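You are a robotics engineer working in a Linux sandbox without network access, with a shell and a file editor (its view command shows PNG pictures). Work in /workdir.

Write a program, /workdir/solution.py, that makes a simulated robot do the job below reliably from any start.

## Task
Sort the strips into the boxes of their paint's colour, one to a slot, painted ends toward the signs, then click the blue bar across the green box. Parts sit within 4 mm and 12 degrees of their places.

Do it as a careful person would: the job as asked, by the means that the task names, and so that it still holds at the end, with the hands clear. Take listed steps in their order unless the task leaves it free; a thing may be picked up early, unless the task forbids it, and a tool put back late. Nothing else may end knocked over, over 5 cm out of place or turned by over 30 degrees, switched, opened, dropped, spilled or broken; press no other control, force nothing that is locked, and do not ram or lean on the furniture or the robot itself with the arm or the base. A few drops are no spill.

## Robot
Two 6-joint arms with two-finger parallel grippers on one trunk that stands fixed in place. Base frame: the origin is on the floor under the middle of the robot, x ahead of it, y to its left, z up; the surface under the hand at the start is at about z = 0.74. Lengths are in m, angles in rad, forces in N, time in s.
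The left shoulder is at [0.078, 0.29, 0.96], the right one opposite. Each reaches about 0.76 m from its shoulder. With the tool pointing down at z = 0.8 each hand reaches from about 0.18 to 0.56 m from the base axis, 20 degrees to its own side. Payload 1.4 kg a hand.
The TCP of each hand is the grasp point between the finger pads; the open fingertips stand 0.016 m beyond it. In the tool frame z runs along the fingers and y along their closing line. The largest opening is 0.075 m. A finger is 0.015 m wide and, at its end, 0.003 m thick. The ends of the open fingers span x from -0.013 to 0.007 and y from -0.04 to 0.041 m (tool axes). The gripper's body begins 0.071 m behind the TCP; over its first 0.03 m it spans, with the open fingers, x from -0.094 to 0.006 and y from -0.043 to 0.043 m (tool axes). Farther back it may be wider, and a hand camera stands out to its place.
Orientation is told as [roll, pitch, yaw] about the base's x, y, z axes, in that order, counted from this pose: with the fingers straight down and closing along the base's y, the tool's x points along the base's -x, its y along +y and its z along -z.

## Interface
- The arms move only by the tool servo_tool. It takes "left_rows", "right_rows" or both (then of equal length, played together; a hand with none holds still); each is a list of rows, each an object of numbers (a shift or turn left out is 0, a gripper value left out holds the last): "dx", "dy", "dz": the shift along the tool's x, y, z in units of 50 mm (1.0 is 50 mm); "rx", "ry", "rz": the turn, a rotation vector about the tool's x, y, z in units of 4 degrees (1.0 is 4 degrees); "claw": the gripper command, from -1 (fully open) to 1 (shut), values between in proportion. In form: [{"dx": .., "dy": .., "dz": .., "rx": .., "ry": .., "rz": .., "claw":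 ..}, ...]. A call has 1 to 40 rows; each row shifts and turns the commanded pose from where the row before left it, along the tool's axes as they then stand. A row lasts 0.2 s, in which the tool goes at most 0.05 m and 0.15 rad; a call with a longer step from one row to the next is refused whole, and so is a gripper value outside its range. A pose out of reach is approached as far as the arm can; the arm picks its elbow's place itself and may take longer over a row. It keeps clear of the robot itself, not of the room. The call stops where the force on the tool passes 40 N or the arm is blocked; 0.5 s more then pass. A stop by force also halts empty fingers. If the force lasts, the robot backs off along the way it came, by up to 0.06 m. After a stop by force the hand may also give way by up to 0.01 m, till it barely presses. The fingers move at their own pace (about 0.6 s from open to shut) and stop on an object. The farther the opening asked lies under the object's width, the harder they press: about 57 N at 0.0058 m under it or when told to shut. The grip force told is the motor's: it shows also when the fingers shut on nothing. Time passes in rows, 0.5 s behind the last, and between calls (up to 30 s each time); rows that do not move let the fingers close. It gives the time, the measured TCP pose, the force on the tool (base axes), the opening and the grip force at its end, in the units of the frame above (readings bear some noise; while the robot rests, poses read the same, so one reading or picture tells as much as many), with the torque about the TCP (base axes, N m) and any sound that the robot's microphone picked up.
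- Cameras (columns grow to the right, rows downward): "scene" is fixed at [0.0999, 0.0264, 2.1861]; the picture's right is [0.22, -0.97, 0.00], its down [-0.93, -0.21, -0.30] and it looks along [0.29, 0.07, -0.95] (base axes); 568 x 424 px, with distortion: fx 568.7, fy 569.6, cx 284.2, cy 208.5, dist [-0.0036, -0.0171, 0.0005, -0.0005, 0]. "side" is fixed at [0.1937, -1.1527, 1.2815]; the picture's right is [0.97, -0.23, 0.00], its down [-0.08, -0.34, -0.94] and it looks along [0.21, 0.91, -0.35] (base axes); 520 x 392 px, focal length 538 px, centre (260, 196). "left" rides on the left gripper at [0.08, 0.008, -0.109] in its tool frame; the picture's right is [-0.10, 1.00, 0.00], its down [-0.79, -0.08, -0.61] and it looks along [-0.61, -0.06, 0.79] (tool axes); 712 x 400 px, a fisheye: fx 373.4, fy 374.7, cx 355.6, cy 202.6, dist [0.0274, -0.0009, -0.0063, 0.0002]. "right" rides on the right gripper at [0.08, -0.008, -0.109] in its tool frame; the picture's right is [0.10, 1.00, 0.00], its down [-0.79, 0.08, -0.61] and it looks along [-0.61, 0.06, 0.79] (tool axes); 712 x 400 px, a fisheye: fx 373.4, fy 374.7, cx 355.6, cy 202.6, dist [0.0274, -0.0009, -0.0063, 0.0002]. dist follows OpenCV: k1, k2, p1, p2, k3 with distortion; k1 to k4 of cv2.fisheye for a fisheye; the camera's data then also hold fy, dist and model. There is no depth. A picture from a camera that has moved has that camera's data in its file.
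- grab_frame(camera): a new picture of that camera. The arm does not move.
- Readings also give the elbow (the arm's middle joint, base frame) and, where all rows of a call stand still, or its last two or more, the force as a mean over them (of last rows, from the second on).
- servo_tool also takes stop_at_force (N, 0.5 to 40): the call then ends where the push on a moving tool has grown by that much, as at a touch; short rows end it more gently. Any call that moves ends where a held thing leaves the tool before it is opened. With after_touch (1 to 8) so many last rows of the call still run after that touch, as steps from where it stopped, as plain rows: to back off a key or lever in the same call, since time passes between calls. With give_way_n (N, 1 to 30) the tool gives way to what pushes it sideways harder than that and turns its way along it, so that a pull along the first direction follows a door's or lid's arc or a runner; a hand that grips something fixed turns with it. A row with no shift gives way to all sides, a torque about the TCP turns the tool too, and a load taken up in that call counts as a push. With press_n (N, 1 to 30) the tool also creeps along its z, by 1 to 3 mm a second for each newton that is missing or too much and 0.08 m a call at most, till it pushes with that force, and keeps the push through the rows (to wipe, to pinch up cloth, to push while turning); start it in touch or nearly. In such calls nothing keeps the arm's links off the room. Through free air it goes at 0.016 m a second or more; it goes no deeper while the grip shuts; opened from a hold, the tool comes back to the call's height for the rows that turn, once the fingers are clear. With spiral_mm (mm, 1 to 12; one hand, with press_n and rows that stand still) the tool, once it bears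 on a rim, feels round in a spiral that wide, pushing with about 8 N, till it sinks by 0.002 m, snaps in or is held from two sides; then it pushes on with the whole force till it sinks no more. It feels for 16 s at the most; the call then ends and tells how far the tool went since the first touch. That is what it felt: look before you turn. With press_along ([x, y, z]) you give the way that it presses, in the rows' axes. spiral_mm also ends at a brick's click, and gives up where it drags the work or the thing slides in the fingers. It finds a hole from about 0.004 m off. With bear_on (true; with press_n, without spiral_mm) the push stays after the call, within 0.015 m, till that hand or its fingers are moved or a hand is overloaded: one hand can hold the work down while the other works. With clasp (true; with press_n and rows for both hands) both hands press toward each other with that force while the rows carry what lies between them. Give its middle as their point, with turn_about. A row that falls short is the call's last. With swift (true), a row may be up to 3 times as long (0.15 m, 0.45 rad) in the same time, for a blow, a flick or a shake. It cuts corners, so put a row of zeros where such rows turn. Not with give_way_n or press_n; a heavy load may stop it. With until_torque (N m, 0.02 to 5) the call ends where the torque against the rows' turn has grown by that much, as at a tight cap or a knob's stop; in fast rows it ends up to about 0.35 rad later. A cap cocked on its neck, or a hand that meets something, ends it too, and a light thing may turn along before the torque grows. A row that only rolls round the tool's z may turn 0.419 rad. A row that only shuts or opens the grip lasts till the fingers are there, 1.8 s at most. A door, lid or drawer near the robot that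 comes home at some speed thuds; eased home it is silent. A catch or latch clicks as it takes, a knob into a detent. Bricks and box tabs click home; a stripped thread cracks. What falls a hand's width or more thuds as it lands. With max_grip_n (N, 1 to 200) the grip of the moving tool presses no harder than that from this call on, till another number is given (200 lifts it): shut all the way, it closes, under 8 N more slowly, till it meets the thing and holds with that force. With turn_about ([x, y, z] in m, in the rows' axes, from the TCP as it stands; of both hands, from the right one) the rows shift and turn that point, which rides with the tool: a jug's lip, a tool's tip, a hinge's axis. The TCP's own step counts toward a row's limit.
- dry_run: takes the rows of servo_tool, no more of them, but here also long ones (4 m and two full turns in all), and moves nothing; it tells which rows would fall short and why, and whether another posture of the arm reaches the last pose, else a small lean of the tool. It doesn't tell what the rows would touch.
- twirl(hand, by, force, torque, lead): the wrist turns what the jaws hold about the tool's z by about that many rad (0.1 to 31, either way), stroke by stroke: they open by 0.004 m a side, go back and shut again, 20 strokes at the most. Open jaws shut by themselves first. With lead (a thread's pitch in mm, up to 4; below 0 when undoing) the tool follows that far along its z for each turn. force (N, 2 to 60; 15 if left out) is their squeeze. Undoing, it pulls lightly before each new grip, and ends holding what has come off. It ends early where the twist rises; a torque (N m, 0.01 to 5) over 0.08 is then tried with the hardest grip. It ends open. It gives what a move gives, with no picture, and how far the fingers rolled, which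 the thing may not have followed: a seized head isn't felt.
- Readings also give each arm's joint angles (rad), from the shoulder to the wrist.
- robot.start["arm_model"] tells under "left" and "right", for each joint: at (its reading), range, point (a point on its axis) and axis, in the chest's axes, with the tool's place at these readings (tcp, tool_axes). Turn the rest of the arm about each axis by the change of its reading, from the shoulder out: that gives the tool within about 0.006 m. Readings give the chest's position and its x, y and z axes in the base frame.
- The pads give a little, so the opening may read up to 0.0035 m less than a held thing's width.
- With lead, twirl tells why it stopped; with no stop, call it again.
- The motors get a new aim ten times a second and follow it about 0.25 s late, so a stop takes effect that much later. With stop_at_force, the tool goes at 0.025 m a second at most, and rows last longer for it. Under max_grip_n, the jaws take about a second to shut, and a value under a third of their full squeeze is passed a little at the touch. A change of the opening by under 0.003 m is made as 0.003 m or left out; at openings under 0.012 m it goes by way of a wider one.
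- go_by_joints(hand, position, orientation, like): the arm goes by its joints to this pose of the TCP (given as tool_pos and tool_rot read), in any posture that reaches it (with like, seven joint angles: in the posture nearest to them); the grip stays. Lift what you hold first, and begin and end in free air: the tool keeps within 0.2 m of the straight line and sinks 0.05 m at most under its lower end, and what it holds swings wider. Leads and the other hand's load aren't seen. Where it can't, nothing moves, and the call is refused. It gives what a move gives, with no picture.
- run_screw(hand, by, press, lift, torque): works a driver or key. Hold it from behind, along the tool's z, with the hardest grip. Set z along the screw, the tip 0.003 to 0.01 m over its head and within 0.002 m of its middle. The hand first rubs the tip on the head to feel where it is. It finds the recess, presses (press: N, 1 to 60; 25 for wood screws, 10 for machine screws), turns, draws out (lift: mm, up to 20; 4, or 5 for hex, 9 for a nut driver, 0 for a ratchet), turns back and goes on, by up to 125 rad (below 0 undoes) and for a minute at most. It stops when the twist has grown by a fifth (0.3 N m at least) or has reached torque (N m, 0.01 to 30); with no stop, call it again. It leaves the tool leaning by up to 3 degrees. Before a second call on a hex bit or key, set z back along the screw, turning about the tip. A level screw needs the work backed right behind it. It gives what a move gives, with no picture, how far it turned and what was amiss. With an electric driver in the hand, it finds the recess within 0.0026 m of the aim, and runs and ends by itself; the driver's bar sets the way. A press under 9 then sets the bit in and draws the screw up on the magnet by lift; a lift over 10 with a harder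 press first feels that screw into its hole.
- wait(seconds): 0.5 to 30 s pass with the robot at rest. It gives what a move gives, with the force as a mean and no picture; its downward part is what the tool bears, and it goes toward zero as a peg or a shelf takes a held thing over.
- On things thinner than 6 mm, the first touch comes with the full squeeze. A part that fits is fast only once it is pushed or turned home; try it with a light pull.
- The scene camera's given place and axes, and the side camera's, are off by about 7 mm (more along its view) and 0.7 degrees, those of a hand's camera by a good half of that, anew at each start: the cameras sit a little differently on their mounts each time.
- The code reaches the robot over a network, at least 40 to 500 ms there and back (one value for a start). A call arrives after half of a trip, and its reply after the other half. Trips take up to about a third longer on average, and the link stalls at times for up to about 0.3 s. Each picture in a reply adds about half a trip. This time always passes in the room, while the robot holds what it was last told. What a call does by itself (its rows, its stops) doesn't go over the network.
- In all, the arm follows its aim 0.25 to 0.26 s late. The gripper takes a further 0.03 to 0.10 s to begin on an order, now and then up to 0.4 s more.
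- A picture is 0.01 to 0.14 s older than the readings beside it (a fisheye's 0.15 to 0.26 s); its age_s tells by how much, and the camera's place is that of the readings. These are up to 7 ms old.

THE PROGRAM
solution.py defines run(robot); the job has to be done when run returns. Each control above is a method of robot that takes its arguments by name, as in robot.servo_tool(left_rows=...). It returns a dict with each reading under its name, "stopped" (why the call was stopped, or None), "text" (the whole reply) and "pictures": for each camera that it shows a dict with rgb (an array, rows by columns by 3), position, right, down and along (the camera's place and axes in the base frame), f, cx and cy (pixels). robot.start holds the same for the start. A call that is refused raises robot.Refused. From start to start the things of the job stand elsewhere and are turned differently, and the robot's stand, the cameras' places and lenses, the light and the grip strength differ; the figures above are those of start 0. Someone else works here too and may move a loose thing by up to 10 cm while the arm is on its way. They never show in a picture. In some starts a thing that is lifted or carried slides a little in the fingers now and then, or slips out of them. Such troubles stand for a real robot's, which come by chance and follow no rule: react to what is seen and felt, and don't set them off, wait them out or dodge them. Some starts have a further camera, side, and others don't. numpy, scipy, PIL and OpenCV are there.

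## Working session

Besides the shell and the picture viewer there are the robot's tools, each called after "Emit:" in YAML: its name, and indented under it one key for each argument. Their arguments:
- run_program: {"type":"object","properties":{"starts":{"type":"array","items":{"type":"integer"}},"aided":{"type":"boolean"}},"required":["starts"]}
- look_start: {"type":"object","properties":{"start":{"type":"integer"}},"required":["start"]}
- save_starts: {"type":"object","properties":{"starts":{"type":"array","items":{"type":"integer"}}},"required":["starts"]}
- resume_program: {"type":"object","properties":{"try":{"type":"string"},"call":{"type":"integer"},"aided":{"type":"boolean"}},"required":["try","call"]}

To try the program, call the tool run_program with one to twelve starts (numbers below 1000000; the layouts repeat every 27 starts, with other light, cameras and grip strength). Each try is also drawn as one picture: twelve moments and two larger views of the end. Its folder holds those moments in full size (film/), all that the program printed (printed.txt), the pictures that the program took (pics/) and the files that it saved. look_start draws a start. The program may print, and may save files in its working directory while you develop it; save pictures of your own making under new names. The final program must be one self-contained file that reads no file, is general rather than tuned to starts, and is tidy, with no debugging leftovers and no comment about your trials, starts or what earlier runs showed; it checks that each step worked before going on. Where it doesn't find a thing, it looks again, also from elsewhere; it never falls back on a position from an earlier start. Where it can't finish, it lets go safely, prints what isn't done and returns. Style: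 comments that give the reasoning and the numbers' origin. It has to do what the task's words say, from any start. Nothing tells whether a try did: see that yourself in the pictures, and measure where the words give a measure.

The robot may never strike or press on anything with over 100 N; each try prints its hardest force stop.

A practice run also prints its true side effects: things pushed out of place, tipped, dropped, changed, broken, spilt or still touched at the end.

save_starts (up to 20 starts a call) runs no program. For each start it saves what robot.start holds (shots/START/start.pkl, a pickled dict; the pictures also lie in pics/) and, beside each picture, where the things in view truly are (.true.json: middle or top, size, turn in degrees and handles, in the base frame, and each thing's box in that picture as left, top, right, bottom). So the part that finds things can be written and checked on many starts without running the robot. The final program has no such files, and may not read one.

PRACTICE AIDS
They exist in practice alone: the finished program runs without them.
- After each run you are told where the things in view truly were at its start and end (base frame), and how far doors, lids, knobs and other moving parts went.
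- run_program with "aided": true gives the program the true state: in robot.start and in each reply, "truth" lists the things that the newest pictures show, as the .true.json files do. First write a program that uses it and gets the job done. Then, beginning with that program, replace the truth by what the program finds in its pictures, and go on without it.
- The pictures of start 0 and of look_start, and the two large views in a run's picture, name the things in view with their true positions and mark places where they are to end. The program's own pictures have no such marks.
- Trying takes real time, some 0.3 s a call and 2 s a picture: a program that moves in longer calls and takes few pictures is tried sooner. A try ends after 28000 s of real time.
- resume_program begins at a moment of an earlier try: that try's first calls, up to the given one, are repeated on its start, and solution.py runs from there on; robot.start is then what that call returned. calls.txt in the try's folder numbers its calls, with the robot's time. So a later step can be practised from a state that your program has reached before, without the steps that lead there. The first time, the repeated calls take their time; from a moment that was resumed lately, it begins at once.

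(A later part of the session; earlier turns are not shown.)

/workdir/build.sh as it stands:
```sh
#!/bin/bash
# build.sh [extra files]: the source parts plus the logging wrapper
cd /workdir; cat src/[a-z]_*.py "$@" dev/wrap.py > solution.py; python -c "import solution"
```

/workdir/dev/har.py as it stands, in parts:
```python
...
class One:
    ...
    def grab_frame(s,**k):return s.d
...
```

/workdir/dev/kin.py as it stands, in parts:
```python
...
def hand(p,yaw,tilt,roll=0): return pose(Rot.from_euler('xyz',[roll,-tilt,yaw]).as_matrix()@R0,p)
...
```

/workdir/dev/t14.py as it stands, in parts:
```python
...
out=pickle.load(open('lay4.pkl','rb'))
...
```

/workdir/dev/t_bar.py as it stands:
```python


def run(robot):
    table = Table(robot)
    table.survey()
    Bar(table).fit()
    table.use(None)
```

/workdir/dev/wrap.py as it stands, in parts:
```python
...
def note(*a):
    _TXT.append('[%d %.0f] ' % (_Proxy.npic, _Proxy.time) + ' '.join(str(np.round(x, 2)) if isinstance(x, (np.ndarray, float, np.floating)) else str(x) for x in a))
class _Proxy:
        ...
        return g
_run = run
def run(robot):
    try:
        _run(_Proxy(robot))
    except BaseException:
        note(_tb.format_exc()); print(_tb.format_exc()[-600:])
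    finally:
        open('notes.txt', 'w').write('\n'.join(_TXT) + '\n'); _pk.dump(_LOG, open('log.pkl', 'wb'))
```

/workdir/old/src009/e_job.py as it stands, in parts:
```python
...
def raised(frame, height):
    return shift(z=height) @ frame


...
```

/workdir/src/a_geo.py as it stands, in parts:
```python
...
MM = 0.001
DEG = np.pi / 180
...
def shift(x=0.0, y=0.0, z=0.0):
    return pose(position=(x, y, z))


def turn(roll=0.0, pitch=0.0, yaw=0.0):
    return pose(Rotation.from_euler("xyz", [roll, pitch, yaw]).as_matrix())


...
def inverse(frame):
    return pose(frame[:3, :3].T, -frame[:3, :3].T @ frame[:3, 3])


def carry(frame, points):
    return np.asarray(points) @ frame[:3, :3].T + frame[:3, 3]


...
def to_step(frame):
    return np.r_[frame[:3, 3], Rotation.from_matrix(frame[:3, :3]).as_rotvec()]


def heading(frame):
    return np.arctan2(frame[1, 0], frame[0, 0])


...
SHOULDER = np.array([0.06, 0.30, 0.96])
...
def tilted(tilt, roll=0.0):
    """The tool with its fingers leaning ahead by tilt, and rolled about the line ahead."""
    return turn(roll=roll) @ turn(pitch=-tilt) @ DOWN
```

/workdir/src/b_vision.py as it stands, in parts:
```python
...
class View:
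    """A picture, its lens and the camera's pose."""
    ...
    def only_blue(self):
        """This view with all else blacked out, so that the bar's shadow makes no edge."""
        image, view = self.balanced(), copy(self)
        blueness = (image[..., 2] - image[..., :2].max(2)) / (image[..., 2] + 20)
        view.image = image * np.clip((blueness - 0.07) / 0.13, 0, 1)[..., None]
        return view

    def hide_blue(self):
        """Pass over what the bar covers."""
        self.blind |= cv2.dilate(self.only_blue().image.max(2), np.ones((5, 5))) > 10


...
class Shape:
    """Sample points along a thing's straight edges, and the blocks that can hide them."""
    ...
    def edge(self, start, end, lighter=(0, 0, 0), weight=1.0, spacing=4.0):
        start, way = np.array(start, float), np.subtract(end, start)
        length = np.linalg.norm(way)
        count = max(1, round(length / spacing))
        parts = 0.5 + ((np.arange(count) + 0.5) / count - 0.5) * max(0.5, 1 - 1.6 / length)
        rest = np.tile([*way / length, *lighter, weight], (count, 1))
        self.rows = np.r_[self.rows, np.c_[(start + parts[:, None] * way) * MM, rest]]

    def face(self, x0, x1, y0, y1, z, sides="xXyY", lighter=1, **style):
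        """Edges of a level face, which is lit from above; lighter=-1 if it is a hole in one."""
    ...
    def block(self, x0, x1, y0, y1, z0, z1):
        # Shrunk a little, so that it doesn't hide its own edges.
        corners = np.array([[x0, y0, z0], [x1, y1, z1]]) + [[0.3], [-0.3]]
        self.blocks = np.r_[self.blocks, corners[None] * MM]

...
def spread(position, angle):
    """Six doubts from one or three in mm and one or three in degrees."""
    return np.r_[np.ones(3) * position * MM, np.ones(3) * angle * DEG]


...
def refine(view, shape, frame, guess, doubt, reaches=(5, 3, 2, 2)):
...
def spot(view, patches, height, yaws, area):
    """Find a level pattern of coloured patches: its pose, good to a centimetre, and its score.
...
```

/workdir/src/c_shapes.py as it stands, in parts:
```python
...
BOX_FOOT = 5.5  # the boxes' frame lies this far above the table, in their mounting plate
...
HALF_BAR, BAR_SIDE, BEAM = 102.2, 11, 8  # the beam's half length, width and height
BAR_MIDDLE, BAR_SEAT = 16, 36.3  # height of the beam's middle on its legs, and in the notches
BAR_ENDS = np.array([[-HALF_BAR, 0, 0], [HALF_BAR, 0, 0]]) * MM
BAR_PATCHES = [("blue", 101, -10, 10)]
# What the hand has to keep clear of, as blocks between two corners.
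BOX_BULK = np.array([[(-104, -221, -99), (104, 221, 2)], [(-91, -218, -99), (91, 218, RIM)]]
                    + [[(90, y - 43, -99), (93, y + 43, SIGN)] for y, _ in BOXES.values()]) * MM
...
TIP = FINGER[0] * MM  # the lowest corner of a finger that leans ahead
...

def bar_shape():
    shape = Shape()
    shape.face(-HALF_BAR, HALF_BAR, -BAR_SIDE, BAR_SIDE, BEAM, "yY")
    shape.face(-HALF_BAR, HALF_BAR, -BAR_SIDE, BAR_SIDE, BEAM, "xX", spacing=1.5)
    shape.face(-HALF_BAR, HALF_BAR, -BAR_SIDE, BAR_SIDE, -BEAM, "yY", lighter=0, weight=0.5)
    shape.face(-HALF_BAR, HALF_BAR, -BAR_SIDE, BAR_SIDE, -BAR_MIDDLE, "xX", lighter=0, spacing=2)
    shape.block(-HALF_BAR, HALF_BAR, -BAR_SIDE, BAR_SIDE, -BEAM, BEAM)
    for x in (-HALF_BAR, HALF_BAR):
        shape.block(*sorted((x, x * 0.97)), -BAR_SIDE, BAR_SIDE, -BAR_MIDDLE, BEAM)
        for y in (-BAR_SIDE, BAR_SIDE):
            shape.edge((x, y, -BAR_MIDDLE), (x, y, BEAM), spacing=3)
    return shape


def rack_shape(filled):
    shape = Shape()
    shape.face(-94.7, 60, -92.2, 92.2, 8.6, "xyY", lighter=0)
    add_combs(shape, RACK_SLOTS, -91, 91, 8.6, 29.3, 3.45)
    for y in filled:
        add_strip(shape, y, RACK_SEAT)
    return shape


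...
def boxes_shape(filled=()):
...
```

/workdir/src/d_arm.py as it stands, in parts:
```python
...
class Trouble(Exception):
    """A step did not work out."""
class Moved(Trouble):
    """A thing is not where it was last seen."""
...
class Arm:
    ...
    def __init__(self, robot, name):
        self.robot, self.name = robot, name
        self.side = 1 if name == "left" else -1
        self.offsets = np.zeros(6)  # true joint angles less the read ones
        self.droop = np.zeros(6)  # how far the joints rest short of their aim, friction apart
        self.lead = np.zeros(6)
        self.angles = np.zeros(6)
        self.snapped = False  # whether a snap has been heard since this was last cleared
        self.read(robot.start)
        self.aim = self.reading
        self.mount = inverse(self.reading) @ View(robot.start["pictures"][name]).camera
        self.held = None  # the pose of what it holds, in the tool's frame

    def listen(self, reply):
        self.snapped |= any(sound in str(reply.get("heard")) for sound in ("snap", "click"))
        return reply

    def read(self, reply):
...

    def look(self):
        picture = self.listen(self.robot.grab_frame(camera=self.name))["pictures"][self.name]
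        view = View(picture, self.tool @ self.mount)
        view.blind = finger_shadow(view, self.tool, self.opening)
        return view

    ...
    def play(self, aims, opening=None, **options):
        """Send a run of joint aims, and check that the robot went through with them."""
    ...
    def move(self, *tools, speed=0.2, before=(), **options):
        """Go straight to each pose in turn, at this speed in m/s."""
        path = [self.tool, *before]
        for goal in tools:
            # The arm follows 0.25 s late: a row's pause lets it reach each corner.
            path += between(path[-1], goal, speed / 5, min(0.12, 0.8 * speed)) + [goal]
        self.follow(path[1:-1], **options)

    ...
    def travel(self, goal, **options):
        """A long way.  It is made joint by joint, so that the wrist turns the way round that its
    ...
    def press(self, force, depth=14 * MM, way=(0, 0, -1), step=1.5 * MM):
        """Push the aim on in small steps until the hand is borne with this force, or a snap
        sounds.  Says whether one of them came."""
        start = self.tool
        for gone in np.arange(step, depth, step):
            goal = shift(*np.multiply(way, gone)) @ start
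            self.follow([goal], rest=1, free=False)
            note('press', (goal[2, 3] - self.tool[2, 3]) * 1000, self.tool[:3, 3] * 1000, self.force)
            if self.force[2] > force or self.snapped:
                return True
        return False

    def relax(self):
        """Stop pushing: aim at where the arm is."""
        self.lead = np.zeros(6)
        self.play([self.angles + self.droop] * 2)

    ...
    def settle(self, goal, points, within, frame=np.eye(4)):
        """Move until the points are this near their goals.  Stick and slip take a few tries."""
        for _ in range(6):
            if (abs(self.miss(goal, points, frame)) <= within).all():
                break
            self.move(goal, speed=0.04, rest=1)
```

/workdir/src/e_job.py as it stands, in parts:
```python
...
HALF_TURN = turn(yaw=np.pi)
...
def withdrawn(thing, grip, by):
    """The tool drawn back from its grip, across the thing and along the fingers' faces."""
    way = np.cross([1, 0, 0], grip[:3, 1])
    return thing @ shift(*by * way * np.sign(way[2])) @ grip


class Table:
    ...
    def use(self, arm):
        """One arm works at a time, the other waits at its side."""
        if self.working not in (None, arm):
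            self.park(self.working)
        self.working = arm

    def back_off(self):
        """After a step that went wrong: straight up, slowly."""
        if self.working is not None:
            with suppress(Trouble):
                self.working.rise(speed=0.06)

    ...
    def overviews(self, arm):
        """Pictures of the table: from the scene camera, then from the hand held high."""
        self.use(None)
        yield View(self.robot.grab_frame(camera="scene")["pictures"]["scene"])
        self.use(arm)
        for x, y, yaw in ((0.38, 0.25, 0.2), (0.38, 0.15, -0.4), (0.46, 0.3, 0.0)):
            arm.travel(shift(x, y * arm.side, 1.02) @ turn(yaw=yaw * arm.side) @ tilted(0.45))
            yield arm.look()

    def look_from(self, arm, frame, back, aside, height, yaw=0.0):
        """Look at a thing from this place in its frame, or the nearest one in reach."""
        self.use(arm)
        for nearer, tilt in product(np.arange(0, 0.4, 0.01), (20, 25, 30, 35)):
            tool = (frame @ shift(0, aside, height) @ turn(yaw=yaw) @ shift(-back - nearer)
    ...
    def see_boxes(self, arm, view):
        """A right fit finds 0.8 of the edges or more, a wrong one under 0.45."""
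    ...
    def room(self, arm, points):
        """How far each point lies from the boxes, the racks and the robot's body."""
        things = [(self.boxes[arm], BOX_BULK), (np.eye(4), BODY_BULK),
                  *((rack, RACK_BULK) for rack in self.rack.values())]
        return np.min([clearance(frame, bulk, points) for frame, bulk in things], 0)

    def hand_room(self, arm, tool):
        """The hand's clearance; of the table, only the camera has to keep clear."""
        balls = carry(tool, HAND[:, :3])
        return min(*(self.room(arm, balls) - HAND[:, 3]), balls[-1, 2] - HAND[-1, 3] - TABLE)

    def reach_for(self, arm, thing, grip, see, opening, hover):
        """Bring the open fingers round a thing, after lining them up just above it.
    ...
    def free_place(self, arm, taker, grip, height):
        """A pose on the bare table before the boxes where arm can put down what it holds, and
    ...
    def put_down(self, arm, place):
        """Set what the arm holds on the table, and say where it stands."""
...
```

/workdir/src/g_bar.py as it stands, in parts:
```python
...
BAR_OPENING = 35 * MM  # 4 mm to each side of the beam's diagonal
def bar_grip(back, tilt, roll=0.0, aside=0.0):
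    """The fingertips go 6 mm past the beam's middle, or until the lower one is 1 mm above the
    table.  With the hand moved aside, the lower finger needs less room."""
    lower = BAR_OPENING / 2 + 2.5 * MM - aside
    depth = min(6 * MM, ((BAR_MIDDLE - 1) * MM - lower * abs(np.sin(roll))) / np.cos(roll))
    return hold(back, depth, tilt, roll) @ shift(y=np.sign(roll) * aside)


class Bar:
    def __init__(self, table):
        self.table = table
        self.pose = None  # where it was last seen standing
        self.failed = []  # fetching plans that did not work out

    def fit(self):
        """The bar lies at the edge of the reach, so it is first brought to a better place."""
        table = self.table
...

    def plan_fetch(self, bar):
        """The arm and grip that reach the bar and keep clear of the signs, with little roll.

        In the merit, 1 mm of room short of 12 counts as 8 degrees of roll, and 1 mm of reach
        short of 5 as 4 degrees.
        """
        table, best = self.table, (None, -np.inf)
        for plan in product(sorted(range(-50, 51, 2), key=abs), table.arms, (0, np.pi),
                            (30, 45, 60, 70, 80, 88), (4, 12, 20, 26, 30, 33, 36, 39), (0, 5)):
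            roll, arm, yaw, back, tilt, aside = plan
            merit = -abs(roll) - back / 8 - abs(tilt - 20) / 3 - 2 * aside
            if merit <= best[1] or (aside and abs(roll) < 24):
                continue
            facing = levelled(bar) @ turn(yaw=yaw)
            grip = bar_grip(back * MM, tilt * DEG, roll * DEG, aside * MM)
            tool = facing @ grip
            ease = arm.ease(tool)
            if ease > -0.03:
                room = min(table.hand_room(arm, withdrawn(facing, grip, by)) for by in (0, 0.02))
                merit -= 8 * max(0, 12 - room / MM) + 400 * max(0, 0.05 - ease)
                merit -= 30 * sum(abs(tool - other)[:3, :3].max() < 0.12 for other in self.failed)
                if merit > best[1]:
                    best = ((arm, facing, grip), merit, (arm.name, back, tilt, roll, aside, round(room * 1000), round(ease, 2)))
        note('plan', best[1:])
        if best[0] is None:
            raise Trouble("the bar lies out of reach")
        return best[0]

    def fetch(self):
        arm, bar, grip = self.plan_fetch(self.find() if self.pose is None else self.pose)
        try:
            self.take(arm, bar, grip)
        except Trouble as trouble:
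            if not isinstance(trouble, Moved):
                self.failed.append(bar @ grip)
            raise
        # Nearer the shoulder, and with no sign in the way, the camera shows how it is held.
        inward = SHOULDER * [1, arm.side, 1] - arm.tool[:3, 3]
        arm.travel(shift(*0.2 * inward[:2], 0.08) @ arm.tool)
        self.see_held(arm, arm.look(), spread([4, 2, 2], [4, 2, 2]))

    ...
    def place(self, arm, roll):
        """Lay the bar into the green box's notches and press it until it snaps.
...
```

```bash
cd /workdir; python - <<'E'
import re
def sub(path, old, new):
    s=open(path).read(); assert s.count(old)==1,(path,old,s.count(old)); open(path,'w').write(s.replace(old,new))
s=open('src/c_shapes.py').read()
a=s.index('def bar_shape():'); b=s.index('def rack_shape')
s=s[:a]+'''def bar_shape():
    """The ends weigh most: they alone tell where it lies lengthwise."""
    shape = Shape()
    for z, sides, weight, spacing in ((BEAM, "xX", 1, 1.5), (BEAM, "yY", 0.3, 4),
                                      (-BEAM, "yY", 0.15, 4), (-BAR_MIDDLE, "xX", 0.5, 2)):
        shape.face(-HALF_BAR, HALF_BAR, -BAR_SIDE, BAR_SIDE, z, sides, 0, weight=weight,
                   spacing=spacing)
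    shape.block(-HALF_BAR, HALF_BAR, -BAR_SIDE, BAR_SIDE, -BEAM, BEAM)
    for x in (-HALF_BAR, HALF_BAR):
        shape.block(*sorted((x, x * 0.97)), -BAR_SIDE, BAR_SIDE, -BAR_MIDDLE, BEAM)
        for y in (-BAR_SIDE, BAR_SIDE):
            shape.edge((x, y, -BAR_MIDDLE), (x, y, BEAM), weight=0.5, spacing=3)
    return shape


'''+s[b:]
s=s.replace('BAR_PATCHES = [("blue", 101, -10, 10)]','BAR_PATCHES = [("blue", 102, -14, 14)]  # its top and one side')
open('src/c_shapes.py','w').write(s)

sub('src/d_arm.py','''        self.snapped = False  # whether a snap has been heard since this was last cleared
''','''        self.snaps = 0  # how many it has heard
''')
sub('src/d_arm.py','self.snapped |= any(','self.snaps += any(')
sub('src/d_arm.py','''        start = self.tool
        for gone''','''        start, snaps = self.tool, self.snaps
        for gone''')
sub('src/d_arm.py','or self.snapped:','or self.snaps > snaps:')
sub('src/d_arm.py','''    def look(self):''','''    def facing(self, frame):
        """A level pose at this one's place, with its x pointing away from the shoulder."""
        x, y = frame[:2, 3] - SHOULDER[:2] * [1, self.side]
        return shift(*frame[:3, 3]) @ turn(yaw=np.arctan2(y, x))

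    def look(self):''')

sub('src/e_job.py','''        self.use(None)
        yield View(self.robot.grab_frame(camera="scene")["pictures"]["scene"])
''','''        self.use(None)
        view = View(self.robot.grab_frame(camera="scene")["pictures"]["scene"])
        if self.sightings:
            # Its given pose is off by 20 mm on the table; the known boxes mend that to 4 mm.
            boxes = self.boxes[self.sightings[-1][0]]
            seen, share = fit(view, boxes_shape(), boxes, spread([20, 20, 12], [0.01, 0.01, 0.7]))
            note('scene', share, to_step(inverse(boxes) @ seen) * 1000)
            if share > 0.6:
                view.camera = boxes @ inverse(seen) @ view.camera
        yield view
''')

s=open('src/g_bar.py').read()
a=s.index('class Bar:'); b=s.index('    def plan_fetch')
s=s[:a]+'''def see_bar(view, guess, doubt):
    """Find the bar with all else blacked out.  That blurs its outline by a pixel, which is 5 mm
    in range, so the picture itself has the last word."""
    bar, blue_share = fit(view.only_blue(), bar_shape(), guess, doubt)
    bar, share = refine(view, bar_shape(), bar, guess, doubt, (3, 2, 2))
    note('bar', blue_share, share, to_step(inverse(guess) @ bar) * 1000, bar[:3, 3] * 1000)
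    return bar, min(blue_share, share)


class Bar:
    def __init__(self, table):
        self.table = table
        self.failed = []  # the tool's poses in fetches that did not work out

    def fit(self):
        """A bar that can't be gripped as its notches demand is first brought to a better place."""
        table = self.table
        placer, grip, roll = self.plan_place()
        for _ in range(14):
            try:
                arm = table.working
                if arm is not None and arm.held is not None:
                    table.put_down(arm, table.free_place(arm, placer, grip, BAR_MIDDLE * MM))
                bar = self.find()
                for facing in (bar, bar @ HALF_TURN):
                    tool = facing @ grip
                    if placer.ease(tool) > 0 and table.hand_room(placer, tool) > 5 * MM:
                        self.take(placer, facing, grip)
                        snaps = placer.snaps
                        self.lay(placer, roll)
                        return self.click(placer, snaps)
                self.fetch(bar)
            except Trouble as trouble:
                note('TROUBLE', repr(trouble))
                table.back_off()
        raise Trouble("the bar does not get into its place")

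    def find(self):
        """From above, for the signs hide it from a hand.  It stands on the table or on a box."""
        table, yaws = self.table, np.arange(0, 180, 2) * DEG
        for view in (view for arm in table.arms for view in table.overviews(arm)):
            for height, tipping in ((BAR_MIDDLE, 0.01), (BOX_FOOT + BAR_SEAT + 5, 2)):
                bar, score = spot(view, BAR_PATCHES, height, yaws, (0.15, 0.95, -0.7, 0.8))
                note('spot', bar[:3, 3] * 1000, heading(bar) / DEG, score)
                bar = raised(bar, height * MM)
                if (table.room(table.arms[0], bar[:3, 3]) < 0) == (height == BAR_MIDDLE) and height == BAR_MIDDLE:
                    continue
                bar, share = see_bar(view, bar, spread([5, 5, 0.1], [0.01, tipping, 3]))
                if share > 0.55:
                    return bar
        raise Trouble("the bar is not found")

'''+s[b:]
a=s.index('    def fetch(self):')
s=s[:a]+'''    def fetch(self, bar):
        arm, bar, grip = self.plan_fetch(bar)
        try:
            self.take(arm, bar, grip)
        except Trouble as trouble:
            if not isinstance(trouble, Moved):
                self.failed.append(bar @ grip)
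            raise
        # Nearer the shoulder, and with no sign in the way, the camera shows how it is held.
        arm.travel(arm.facing(arm.tool) @ shift(-0.13, 0, 0.08) @ inverse(arm.facing(arm.tool)) @ arm.tool)
        self.see_held(arm, arm.look(), spread([4, 2, 2], [4, 2, 2]))

    def take(self, arm, found, grip):
        """Take the bar from the table.  A rolled hand holds the beam by two opposite edges, which
        lie so low that the lower finger has to feel for the table."""
        def see(view, last):
            """Where a sign hides the bar, the last look has to do."""
            view.screens = [(self.table.boxes[arm], BOX_BULK + np.array([[-2], [2]]) * MM)]
            if len(bar_shape().seen(view, last)) < 50:
                return last
            bar, share = see_bar(view, found, spread([3, 5, 2], [0.01, 0.6, 2]))
            if share < 0.55:
                raise Moved("the bar is not where it was")
            return bar

        bar, _ = self.table.reach_for(arm, found, raised(grip, 3 * MM), see, BAR_OPENING, 20 * MM)
        if abs(grip[2, 1]) > np.sin(15 * DEG):
            arm.press(5, 14 * MM, (bar @ grip - withdrawn(bar, grip, 1))[:3, 3])
            bar = see(arm.look(), bar)
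        # If the upper finger misses its edge, the lower one only nudges the bar by 4 mm.
        arm.grip(18.5 * MM, rest=4)
        note('shut', arm.opening * 1000, arm.reply[arm.name + '_grasp_force'])
        if arm.opening < 20 * MM:
            arm.grip(BAR_OPENING)
            raise Trouble("the fingers have missed the bar")
        arm.held = inverse(arm.tool) @ bar
        arm.held[1, 3] = 0  # the fingers centre it
        arm.grip(0)
        arm.move(raised(arm.tool, 15 * MM), speed=0.05, rest=0)

    def see_held(self, arm, view, doubt):
        guess = arm.tool @ arm.held
        if arm.opening < 22.5 * MM:  # the beam lies flat against the pads
            guess = guess @ turn(roll=np.arcsin(arm.held[1, 2]) * np.sign(arm.held[1, 1]))
        for widen in (1, 4):
            bar, share = see_bar(view, guess, widen * doubt)
            if share > 0.6:
                arm.held = inverse(arm.tool) @ bar
                return
        raise Trouble("the bar has moved in the fingers")

    def seat(self, arm):
        return self.table.boxes[arm] @ shift(z=BAR_SEAT * MM) @ turn(yaw=-arm.side * np.pi / 2)

    def plan_place(self):
        """The arm, grip and roll with which the bar reaches its notches most nearly level."""
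        options = []
        for arm, back, tilt, roll in product(self.table.arms, (40, 55, 70), (22, 30, 36), range(-24, 25, 2)):
            tool = self.seat(arm) @ turn(roll * DEG) @ bar_grip(back * MM, tilt * DEG)
            ease = min(arm.ease(tool), arm.ease(raised(tool, 0.02)))
            if ease > 0.03:
                cost = abs(roll) + back / 15 + tilt / 8 - arm.side - 10 * min(ease, 0.3)
                options.append((cost, arm, back, tilt, roll, ease))
        if not options:
            raise Trouble("the notches are out of reach")
        _, arm, back, tilt, roll, ease = min(options, key=lambda option: option[0])
        note('place plan', arm.name, back, tilt, roll, ease)
        return arm, bar_grip(back * MM, tilt * DEG), roll * DEG

    def lay(self, arm, roll):
        """Lay the bar into the green box's notches.

        Its legs straddle the box with 2 mm of play.  So the near leg goes down first, clear of its
        wall, and is brought up against it.  The notches leave as little: a bar that has landed
        on the rim drops into them when the loosened fingers stroke it from side to side.
        """
        def at(x, height, slope=5 * DEG):
            """The tool with the bar's near end this far along and above its seat."""
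            end = shift(-HALF_BAR * MM)
            return (self.seat(arm) @ shift(x * MM, 0, height * MM) @ end @ turn(roll, -slope)
                    @ inverse(end) @ inverse(arm.held))

        def look():
            view = arm.look()
            self.see_held(arm, view, spread([2, 1, 1], [2, 1, 1]))
            view.hide_blue()
            self.table.see_boxes(arm, view)
            note('off', (carry(inverse(self.seat(arm)) @ arm.tool @ arm.held, BAR_ENDS) - BAR_ENDS).ravel() / MM, arm.force)

        arm.travel(at(0, 45), rest=0)
        for height in (28, 20):
            arm.move(at(-2, height + 2), speed=0.05)
            look()
        arm.move(at(-2, 19), speed=0.04)
        arm.settle(at(-2, 19), carry(arm.held, BAR_ENDS), np.array([1.3, 2, 3]) * MM, self.seat(arm))
        arm.move(at(-2, 3.5), at(4.5, 3.5), at(4, 1.5, 0), speed=0.02, free=False)
        look()
        arm.relax()
        level, arm.held = at(1, 3, 0), None
        arm.grip(28 * MM)
        across = self.seat(arm)[:3, 1] * 5.5 * MM
        arm.move(shift(*across) @ level, shift(*-across) @ level, level, speed=0.02, free=False)
        arm.grip(BAR_OPENING)
        arm.move(raised(arm.tool, 30 * MM), speed=0.05, rest=0)

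    def click(self, arm, snaps):
        """Press the bar's middle with the shut fingertips until it snaps, which takes 12 N."""
        def above(height):
            top = arm.facing(raised(self.seat(arm), (BEAM + height) * MM))
            return top @ tilted(tilt) @ shift(*-TIP)

        def look():
            """How far the bar's ends lie from their seats."""
            view = arm.look()
            plain = copy(view)
            plain.blind = view.blind.copy()
            plain.hide_blue()
            self.table.see_boxes(arm, plain)
            bar, share = see_bar(view, self.seat(arm), spread([1.5, 2, 3], [3, 1.5, 0.7]))
            off = carry(inverse(self.seat(arm)) @ bar, BAR_ENDS) - BAR_ENDS
            note('lies', off.ravel() / MM)
            if share < 0.55 or abs(off).max() > 4 * MM:
                raise Trouble("the bar does not lie in its notches")

        for tilt in np.arange(20, 46, 2) * DEG:
            if arm.ease(above(0)) > 0.1:
                break
        arm.travel(above(60), opening=0)
        look()
        for _ in range(3):
            if arm.snaps == snaps:
                arm.move(above(8), speed=0.05)
                arm.settle(above(6), [TIP], 2 * MM)
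                arm.press(26, 32 * MM, step=2 * MM)
                arm.relax()
                arm.move(above(60), speed=0.08)
                look()
        if arm.snaps == snaps:
            raise Trouble("the bar does not snap in")
'''
s=s.replace("if (table.room(table.arms[0], bar[:3, 3]) < 0) == (height == BAR_MIDDLE) and height == BAR_MIDDLE:","if table.room(table.arms[0], bar[:3, 3]) < 0:")
open('src/g_bar.py','w').write(s)

s=open('dev/wrap.py').read()
s=s.replace("_run = run\n",'''_FITS = []
_fit, _see_bar = fit, see_bar
def _keep(view, rows, guess, doubt, r):
    _FITS.append(dict(pic=_Proxy.npic, camera=view.camera, blind=np.packbits(view.blind), screens=view.screens, rows=rows, guess=guess, doubt=doubt, frame=r[0], share=r[1])); return r
def fit(view, shape, guess, doubt):
    r = _fit(view, shape, guess, doubt)
    return r if len(shape.rows) == _BAR_ROWS else _keep(view, len(shape.rows), guess, doubt, r)
_BAR_ROWS = len(bar_shape().rows)
def see_bar(view, guess, doubt):
    return _keep(view, _BAR_ROWS, guess, doubt, _see_bar(view, guess, doubt))
_run = run
''').replace("_pk.dump(_LOG, open('log.pkl', 'wb'))","_pk.dump(_LOG, open('log.pkl', 'wb')); _pk.dump(_FITS, open('fits.pkl', 'wb'))")
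open('dev/wrap.py','w').write(s)
E
./build.sh dev/t_bar.py; cd dev; python t14.py 2>&1 | cut -c1-190
```

```text
0 ["plan (-14.083333333333332, ('left', 30, 33, -6, 0, 17, (0.09)))", 'place plan left 40 22 0 0.42', 'free place [310.  20.] -90.0 0.83'] 0.7
1 ["plan ((-63.705349290421864), ('left', 60, 26, -48, 0, 11, (0.05)))", 'place plan left 40 22 0 0.16', 'free place [ 340. -150.] -60.0 0.54'] 2.6
2 ["plan (-35.75, ('left', 30, 20, 32, 0, 64, (0.06)))", 'place plan left 40 22 0 0.39', 'free place [330.   -79.96] -90.0 0.62'] 1.5
3 ["plan ((-30.894019679316386), ('left', 30, 20, 26, 0, 37, (0.05)))", 'place plan left 40 36 0 0.34', 'free place [ 310. -170.] -90.0 0.73'] 1.4
4 ["plan ((-77.5125844312227), ('left', 80, 33, 12, 0, 6, (0.04)))", 'place plan left 40 22 0 0.39', 'free place [290.   -79.67] -105.0 0.77'] 3.0
5 ["plan ((-43.15758418169713), ('left', 30, 20, 38, 0, 70, (0.05)))", 'place plan left 40 22 0 0.56', 'free place [330. -50.] -90.0 0.61'] 1.9
6 ["plan (-21.333333333333332, ('left', 88, 33, -6, 0, 17, (0.08)))", 'place plan left 40 22 0 0.21', 'free place [290.   -97.38] -90.0 0.89'] 0.8
7 ["plan (-15.333333333333332, ('left', 80, 36, 0, 0, 18, (0.08)))", 'place plan left 40 22 0 0.73', 'free place [260.  -74.1] -90.0 0.63'] 0.6
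8 ["plan (-19.625, ('left', 45, 20, -14, 0, 15, (0.05)))", 'place plan left 40 22 0 0.57', 'free place [310.   -69.99] -75.0 0.77'] 0.9
9 ["plan (-23.75, ('left', 30, 20, -20, 0, 23, (0.09)))", 'place plan left 40 22 0 0.54', 'free place [290.    -0.47] -75.0 0.75'] 1.0
10 ["plan ((-180.41194624307923), ('right', 60, 36, -34, 5, -3, (0.06)))", 'place plan left 40 36 0 0.04', 'free place [340. 300.] 75.0 0.29'] 3.2
11 ["plan (-3.75, ('left', 30, 20, 0, 0, 46, (0.37)))", 'place plan left 40 22 0 0.63', 'free place [ 260.   -161.18] -90.0 0.66'] 0.5
12 ["plan (-5.75, ('left', 30, 26, 0, 0, 30, (0.17)))", 'place plan left 40 22 0 0.06', 'free place [340.    28.08] -90.0 0.89'] 0.5
13 ["plan (-19.833333333333332, ('left', 60, 39, 6, 0, 34, (0.07)))", 'place plan left 40 22 0 0.38', 'free place [ 290.   -141.09] -105.0 0.68'] 0.8
14 ["plan ((-26.176137190070595), ('left', 88, 39, 8, 0, 12, (0.05)))", 'place plan left 40 36 0 0.13', 'free place [ 320.   -202.35] -90.0 0.68'] 0.9
15 ["plan (-36.75, ('left', 70, 20, -28, 0, 13, (0.06)))", 'place plan left 40 36 0 0.3', 'free place [290.   -60.36] -75.0 0.68'] 1.5
16 ["plan (-30.0, ('left', 80, 26, -18, 0, 15, (0.07)))", 'place plan left 40 30 0 0.37', 'free place [ 290.   -189.05] -75.0 0.77'] 1.0
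17 ["plan (-19.75, ('left', 30, 20, -16, 0, 20, (0.07)))", 'place plan left 40 36 0 0.32', 'free place [290.   -85.51] -75.0 0.73'] 0.9
18 ["plan (-50.333333333333336, ('left', 88, 30, -36, 0, 12, (0.05)))", 'place plan left 55 36 0 0.05', 'free place [ 340.  -101.2] -75.0 0.68'] 1.8
19 ["plan ((-157.2073172955753), ('right', 88, 39, -32, 5, 2, (0.02)))", 'place plan left 40 36 0 0.34', 'free place [ 330. -290.] -60.0 0.13'] 3.6
20 ["plan (-32.083333333333336, ('left', 30, 39, 22, 0, 24, (0.05)))", 'place plan left 55 36 0 0.06', 'free place [ 320.   -189.68] -90.0 0.61'] 1.1
21 ["plan (-39.333333333333336, ('left', 88, 39, -22, 0, 28, (0.05)))", 'place plan left 40 22 0 0.51', 'free place [ 270.  -159.7] -90.0 0.61'] 1.2
22 ["plan (-31.958333333333332, ('left', 45, 33, -22, 0, 13, (0.07)))", 'place plan left 40 22 0 0.53', 'free place [ 270.   -120.92] -90.0 0.84'] 1.1
23 ["plan (-45.625, ('left', 45, 20, 40, 0, 14, (0.05)))", 'place plan right 55 36 -8 0.03', 'free place [ 390.   -118.27] -45.0 0.25'] 2.2
24 ["plan (-9.958333333333332, ('left', 45, 33, 0, 0, 17, (0.07)))", 'place plan left 40 30 0 0.36', 'free place [ 290.   -160.15] -90.0 0.99'] 0.5
25 ["plan ((-37.012560723086835), ('left', 70, 33, -20, 0, 12, (0.04)))", 'place plan left 40 22 0 0.06', 'free place [340.   -61.12] -75.0 0.82'] 1.1
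26 ["plan (-27.5, ('left', 60, 26, -18, 0, 14, (0.09)))", 'place plan left 40 22 0 0.53', 'free place [290.    -1.77] -75.0 0.77'] 0.9
```

```bash
cd /workdir; python - <<'E'
def sub(path, old, new):
    s=open(path).read(); assert s.count(old)==1,(path,old,s.count(old)); open(path,'w').write(s.replace(old,new))
sub('src/g_bar.py','''            for height, tipping in ((BAR_MIDDLE, 0.01), (BOX_FOOT + BAR_SEAT + 5, 2)):
''','''            for on_box, height in ((False, BAR_MIDDLE), (True, BOX_FOOT + BAR_SEAT + 4)):
''')
sub('src/g_bar.py','''                bar = raised(bar, height * MM)
                if table.room(table.arms[0], bar[:3, 3]) < 0:
                    continue
                bar, share = see_bar(view, bar, spread([5, 5, 0.1], [0.01, tipping, 3]))
                if share > 0.55:
                    return bar
''','''                if (table.room(table.arms[0], bar[:3, 3]) < 0) == on_box:
                    bar, share = see_bar(view, raised(bar, height * MM), spread([5, 5, 0.1], [0.01, 0.01, 3]))
                    if share > 0.55:
                        return bar
''')
sub('src/g_bar.py','table.hand_room(placer, tool) > 5 * MM','table.hand_room(placer, tool) > 8 * MM')
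E
./build.sh dev/t_bar.py
```

```text
(no output)
```

Emit:
run_program:
  starts: [0,5,10,19,23]

```text
start 0: the program ran to its end; ended at 265 s after 157 calls; force stops 0; side effects: none; picture: runs/015_start0/film.png
truly, at the start (base frame, m): yellow-tipped strip middle [0.5, 0.486, 0.766], turned -108.0 degrees; green-tipped strip middle [0.493, 0.465, 0.766], turned -108.0 degrees; green-tipped strip middle [0.487, 0.444, 0.766], turned 72.0 degrees; yellow-tipped strip middle [0.48, 0.423, 0.766], turned -108.0 degrees; green-tipped strip middle [0.473, 0.402, 0.766], turned -108.0 degrees; yellow-tipped strip middle [0.466, 0.381, 0.766], turned 72.0 degrees; yellow-tipped strip middle [0.46, 0.36, 0.766], turned -108.0 degrees; green-tipped strip middle [0.453, 0.339, 0.766], turned -108.0 degrees; green-tipped strip middle [0.389, -0.206, 0.766], turned -96.0 degrees; red-tipped strip middle [0.386, -0.228, 0.766], turned 84.0 degrees; green-tipped strip middle [0.384, -0.25, 0.766], turned -96.0 degrees; green-tipped strip middle [0.382, -0.271, 0.766], turned -96.0 degrees; red-tipped strip middle [0.38, -0.293, 0.766], turned -96.0 degrees; red-tipped strip middle [0.378, -0.315, 0.766], turned -96.0 degrees; green-tipped strip middle [0.376, -0.337, 0.766], turned 84.0 degrees; red-tipped strip middle [0.373, -0.359, 0.766], turned -96.0 degrees
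truly, at the end (base frame, m): yellow-tipped strip middle [0.5, 0.486, 0.766], turned -108.0 degrees; green-tipped strip middle [0.493, 0.465, 0.766], turned -108.0 degrees; green-tipped strip middle [0.487, 0.444, 0.766], turned 72.0 degrees; yellow-tipped strip middle [0.48, 0.423, 0.766], turned -108.0 degrees; green-tipped strip middle [0.473, 0.402, 0.766], turned -108.0 degrees; yellow-tipped strip middle [0.466, 0.381, 0.766], turned 72.0 degrees; yellow-tipped strip middle [0.46, 0.36, 0.766], turned -108.0 degrees; green-tipped strip middle [0.453, 0.339, 0.766], turned -108.0 degrees; green-tipped strip middle [0.389, -0.206, 0.766], turned -96.0 degrees; red-tipped strip middle [0.386, -0.228, 0.766], turned 84.0 degrees; green-tipped strip middle [0.384, -0.25, 0.766], turned -96.0 degrees; green-tipped strip middle [0.382, -0.271, 0.766], turned -96.0 degrees; red-tipped strip middle [0.38, -0.293, 0.766], turned -96.0 degrees; red-tipped strip middle [0.378, -0.315, 0.766], turned -96.0 degrees; green-tipped strip middle [0.376, -0.337, 0.766], turned 84.0 degrees; red-tipped strip middle [0.373, -0.359, 0.766], turned -96.0 degrees

start 5: the program ran to its end; ended at 186 s after 113 calls; force stops 0; side effects: none; picture: runs/015_start5/film.png
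truly, at the start (base frame, m): yellow-tipped strip middle [0.423, 0.553, 0.766], turned -82.0 degrees; green-tipped strip middle [0.426, 0.531, 0.766], turned -82.0 degrees; green-tipped strip middle [0.429, 0.51, 0.766], turned 98.0 degrees; yellow-tipped strip middle [0.432, 0.488, 0.766], turned -82.0 degrees; green-tipped strip middle [0.435, 0.466, 0.766], turned -82.0 degrees; yellow-tipped strip middle [0.438, 0.444, 0.766], turned 98.0 degrees; yellow-tipped strip middle [0.441, 0.422, 0.766], turned -82.0 degrees; green-tipped strip middle [0.444, 0.401, 0.766], turned -82.0 degrees; green-tipped strip middle [0.479, -0.212, 0.766], turned -72.0 degrees; red-tipped strip middle [0.486, -0.233, 0.766], turned 108.0 degrees; green-tipped strip middle [0.493, -0.254, 0.766], turned -72.0 degrees; green-tipped strip middle [0.5, -0.275, 0.766], turned -72.0 degrees; red-tipped strip middle [0.506, -0.296, 0.766], turned -72.0 degrees; red-tipped strip middle [0.513, -0.317, 0.766], turned -72.0 degrees; green-tipped strip middle [0.52, -0.338, 0.766], turned 108.0 degrees; red-tipped strip middle [0.527, -0.359, 0.766], turned -72.0 degrees
truly, at the end (base frame, m): yellow-tipped strip middle [0.423, 0.553, 0.766], turned -82.0 degrees; green-tipped strip middle [0.426, 0.531, 0.766], turned -82.0 degrees; green-tipped strip middle [0.429, 0.51, 0.766], turned 98.0 degrees; yellow-tipped strip middle [0.432, 0.488, 0.766], turned -82.0 degrees; green-tipped strip middle [0.435, 0.466, 0.766], turned -82.0 degrees; yellow-tipped strip middle [0.438, 0.444, 0.766], turned 98.0 degrees; yellow-tipped strip middle [0.441, 0.422, 0.766], turned -82.0 degrees; green-tipped strip middle [0.444, 0.401, 0.766], turned -82.0 degrees; green-tipped strip middle [0.479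, -0.212, 0.766], turned -72.0 degrees; red-tipped strip middle [0.486, -0.233, 0.766], turned 108.0 degrees; green-tipped strip middle [0.493, -0.254, 0.766], turned -72.0 degrees; green-tipped strip middle [0.5, -0.275, 0.766], turned -72.0 degrees; red-tipped strip middle [0.506, -0.296, 0.766], turned -72.0 degrees; red-tipped strip middle [0.513, -0.317, 0.766], turned -72.0 degrees; green-tipped strip middle [0.52, -0.338, 0.766], turned 108.0 degrees; red-tipped strip middle [0.527, -0.359, 0.766], turned -72.0 degrees

start 10: the program ran to its end; ended at 374 s after 216 calls; force stops 2, the hardest at 47 N; side effects: none; picture: runs/015_start10/film.png
truly, at the start (base frame, m): yellow-tipped strip middle [0.528, 0.414, 0.766], turned -79.0 degrees; green-tipped strip middle [0.532, 0.392, 0.766], turned -79.0 degrees; green-tipped strip middle [0.537, 0.371, 0.766], turned 101.0 degrees; yellow-tipped strip middle [0.541, 0.349, 0.766], turned -79.0 degrees; green-tipped strip middle [0.545, 0.327, 0.766], turned -79.0 degrees; yellow-tipped strip middle [0.549, 0.306, 0.766], turned 101.0 degrees; yellow-tipped strip middle [0.553, 0.284, 0.766], turned -79.0 degrees; green-tipped strip middle [0.557, 0.263, 0.766], turned -79.0 degrees; green-tipped strip middle [0.45, -0.247, 0.766], turned -104.0 degrees; red-tipped strip middle [0.445, -0.269, 0.766], turned 76.0 degrees; green-tipped strip middle [0.439, -0.29, 0.766], turned -104.0 degrees; green-tipped strip middle [0.434, -0.311, 0.766], turned -104.0 degrees; red-tipped strip middle [0.429, -0.333, 0.766], turned -104.0 degrees; red-tipped strip middle [0.424, -0.354, 0.766], turned -104.0 degrees; green-tipped strip middle [0.419, -0.375, 0.766], turned 76.0 degrees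; red-tipped strip middle [0.414, -0.397, 0.766], turned -104.0 degrees
truly, at the end (base frame, m): yellow-tipped strip middle [0.528, 0.414, 0.766], turned -79.0 degrees; green-tipped strip middle [0.532, 0.392, 0.766], turned -79.0 degrees; green-tipped strip middle [0.537, 0.371, 0.766], turned 101.0 degrees; yellow-tipped strip middle [0.541, 0.349, 0.766], turned -79.0 degrees; green-tipped strip middle [0.545, 0.327, 0.766], turned -79.0 degrees; yellow-tipped strip middle [0.549, 0.306, 0.766], turned 101.0 degrees; yellow-tipped strip middle [0.553, 0.284, 0.766], turned -79.0 degrees; green-tipped strip middle [0.557, 0.263, 0.766], turned -79.0 degrees; green-tipped strip middle [0.45, -0.247, 0.766], turned -104.0 degrees; red-tipped strip middle [0.445, -0.269, 0.766], turned 76.0 degrees; green-tipped strip middle [0.439, -0.29, 0.766], turned -104.0 degrees; green-tipped strip middle [0.434, -0.311, 0.766], turned -104.0 degrees; red-tipped strip middle [0.429, -0.333, 0.766], turned -104.0 degrees; red-tipped strip middle [0.424, -0.354, 0.766], turned -104.0 degrees; green-tipped strip middle [0.419, -0.375, 0.766], turned 76.0 degrees; red-tipped strip middle [0.414, -0.397, 0.766], turned -104.0 degrees
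Traceback (most recent call last):
  File "solution.py", line 1537, in run
    _run(_Proxy(robot))
    ~~~~^^^^^^^^^^^^^^^
  File "solution.py", line 1493, in run
    Bar(table).fit()
    ~~~~~~~~~~~~~~^^
  File "solution.py", line 1306, in fit
    raise Trouble("the bar does not get into its place")
<run_path>.Trouble: the bar does not get into its place

start 19: the program ran to its end; ended at 403 s after 180 calls; force stops 0; side effects: none; picture: runs/015_start19/film.png
truly, at the start (base frame, m): yellow-tipped strip middle [0.549, 0.382, 0.766], turned -126.0 degrees; green-tipped strip middle [0.536, 0.364, 0.766], turned -126.0 degrees; green-tipped strip middle [0.523, 0.347, 0.766], turned 54.0 degrees; yellow-tipped strip middle [0.509, 0.329, 0.766], turned -126.0 degrees; green-tipped strip middle [0.496, 0.311, 0.766], turned -126.0 degrees; yellow-tipped strip middle [0.483, 0.293, 0.766], turned 54.0 degrees; yellow-tipped strip middle [0.47, 0.276, 0.766], turned -126.0 degrees; green-tipped strip middle [0.457, 0.258, 0.766], turned -126.0 degrees; green-tipped strip middle [0.52, -0.345, 0.766], turned -86.0 degrees; red-tipped strip middle [0.521, -0.367, 0.766], turned 94.0 degrees; green-tipped strip middle [0.523, -0.389, 0.766], turned -86.0 degrees; green-tipped strip middle [0.524, -0.411, 0.766], turned -86.0 degrees; red-tipped strip middle [0.526, -0.433, 0.766], turned -86.0 degrees; red-tipped strip middle [0.527, -0.455, 0.766], turned -86.0 degrees; green-tipped strip middle [0.529, -0.477, 0.766], turned 94.0 degrees; red-tipped strip middle [0.53, -0.499, 0.766], turned -86.0 degrees
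truly, at the end (base frame, m): yellow-tipped strip middle [0.549, 0.382, 0.766], turned -126.0 degrees; green-tipped strip middle [0.536, 0.364, 0.766], turned -126.0 degrees; green-tipped strip middle [0.523, 0.347, 0.766], turned 54.0 degrees; yellow-tipped strip middle [0.509, 0.329, 0.766], turned -126.0 degrees; green-tipped strip middle [0.496, 0.311, 0.766], turned -126.0 degrees; yellow-tipped strip middle [0.483, 0.293, 0.766], turned 54.0 degrees; yellow-tipped strip middle [0.47, 0.276, 0.766], turned -126.0 degrees; green-tipped strip middle [0.457, 0.258, 0.766], turned -126.0 degrees; green-tipped strip middle [0.52, -0.345, 0.766], turned -86.0 degrees; red-tipped strip middle [0.521, -0.367, 0.766], turned 94.0 degrees; green-tipped strip middle [0.523, -0.389, 0.766], turned -86.0 degrees; green-tipped strip middle [0.524, -0.411, 0.766], turned -86.0 degrees; red-tipped strip middle [0.526, -0.433, 0.766], turned -86.0 degrees; red-tipped strip middle [0.527, -0.455, 0.766], turned -86.0 degrees; green-tipped strip middle [0.529, -0.477, 0.766], turned 94.0 degrees; red-tipped strip middle [0.53, -0.499, 0.766], turned -86.0 degrees
Traceback (most recent call last):
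  File "solution.py", line 1537, in run
    _run(_Proxy(robot))
    ~~~~^^^^^^^^^^^^^^^
  File "solution.py", line 1493, in run
    Bar(table).fit()
    ~~~~~~~~~~~~~~^^
  File "solution.py", line 1306, in fit
    raise Trouble("the bar does not get into its place")
<run_path>.Trouble: the bar does not get into its place

start 23: the program ran to its end; ended at 117 s after 53 calls; force stops 0; side effects: none; picture: runs/015_start23/film.png
truly, at the start (base frame, m): yellow-tipped strip middle [0.545, 0.395, 0.766], turned -70.0 degrees; green-tipped strip middle [0.552, 0.374, 0.766], turned -70.0 degrees; green-tipped strip middle [0.56, 0.353, 0.766], turned 110.0 degrees; yellow-tipped strip middle [0.567, 0.333, 0.766], turned -70.0 degrees; green-tipped strip middle [0.575, 0.312, 0.766], turned -70.0 degrees; yellow-tipped strip middle [0.582, 0.291, 0.766], turned 110.0 degrees; yellow-tipped strip middle [0.59, 0.271, 0.766], turned -70.0 degrees; green-tipped strip middle [0.597, 0.25, 0.766], turned -70.0 degrees; green-tipped strip middle [0.595, -0.341, 0.766], turned -113.0 degrees; red-tipped strip middle [0.586, -0.361, 0.766], turned 67.0 degrees; green-tipped strip middle [0.577, -0.382, 0.766], turned -113.0 degrees; green-tipped strip middle [0.569, -0.402, 0.766], turned -113.0 degrees; red-tipped strip middle [0.56, -0.422, 0.766], turned -113.0 degrees; red-tipped strip middle [0.551, -0.442, 0.766], turned -113.0 degrees; green-tipped strip middle [0.542, -0.462, 0.766], turned 67.0 degrees; red-tipped strip middle [0.534, -0.483, 0.766], turned -113.0 degrees
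truly, at the end (base frame, m): yellow-tipped strip middle [0.545, 0.395, 0.766], turned -70.0 degrees; green-tipped strip middle [0.552, 0.374, 0.766], turned -70.0 degrees; green-tipped strip middle [0.56, 0.353, 0.766], turned 110.0 degrees; yellow-tipped strip middle [0.567, 0.333, 0.766], turned -70.0 degrees; green-tipped strip middle [0.575, 0.312, 0.766], turned -70.0 degrees; yellow-tipped strip middle [0.582, 0.291, 0.766], turned 110.0 degrees; yellow-tipped strip middle [0.59, 0.271, 0.766], turned -70.0 degrees; green-tipped strip middle [0.597, 0.25, 0.766], turned -70.0 degrees; green-tipped strip middle [0.595, -0.341, 0.766], turned -113.0 degrees; red-tipped strip middle [0.586, -0.361, 0.766], turned 67.0 degrees; green-tipped strip middle [0.577, -0.382, 0.766], turned -113.0 degrees; green-tipped strip middle [0.569, -0.402, 0.766], turned -113.0 degrees; red-tipped strip middle [0.56, -0.422, 0.766], turned -113.0 degrees; red-tipped strip middle [0.551, -0.442, 0.766], turned -113.0 degrees; green-tipped strip middle [0.542, -0.462, 0.766], turned 67.0 degrees; red-tipped strip middle [0.534, -0.483, 0.766], turned -113.0 degrees
Traceback (most recent call last):
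  File "solution.py", line 1537, in run
    _run(_Proxy(robot))
    ~~~~^^^^^^^^^^^^^^^
  File "solution.py", line 1493, in run
    Bar(table).fit()
    ~~~~~~~~~~~~~~^^
  File "solution.py", line 1306, in fit
    raise Trouble("the bar does not get into its place")
<run_path>.Trouble: the bar does not get into its place
```

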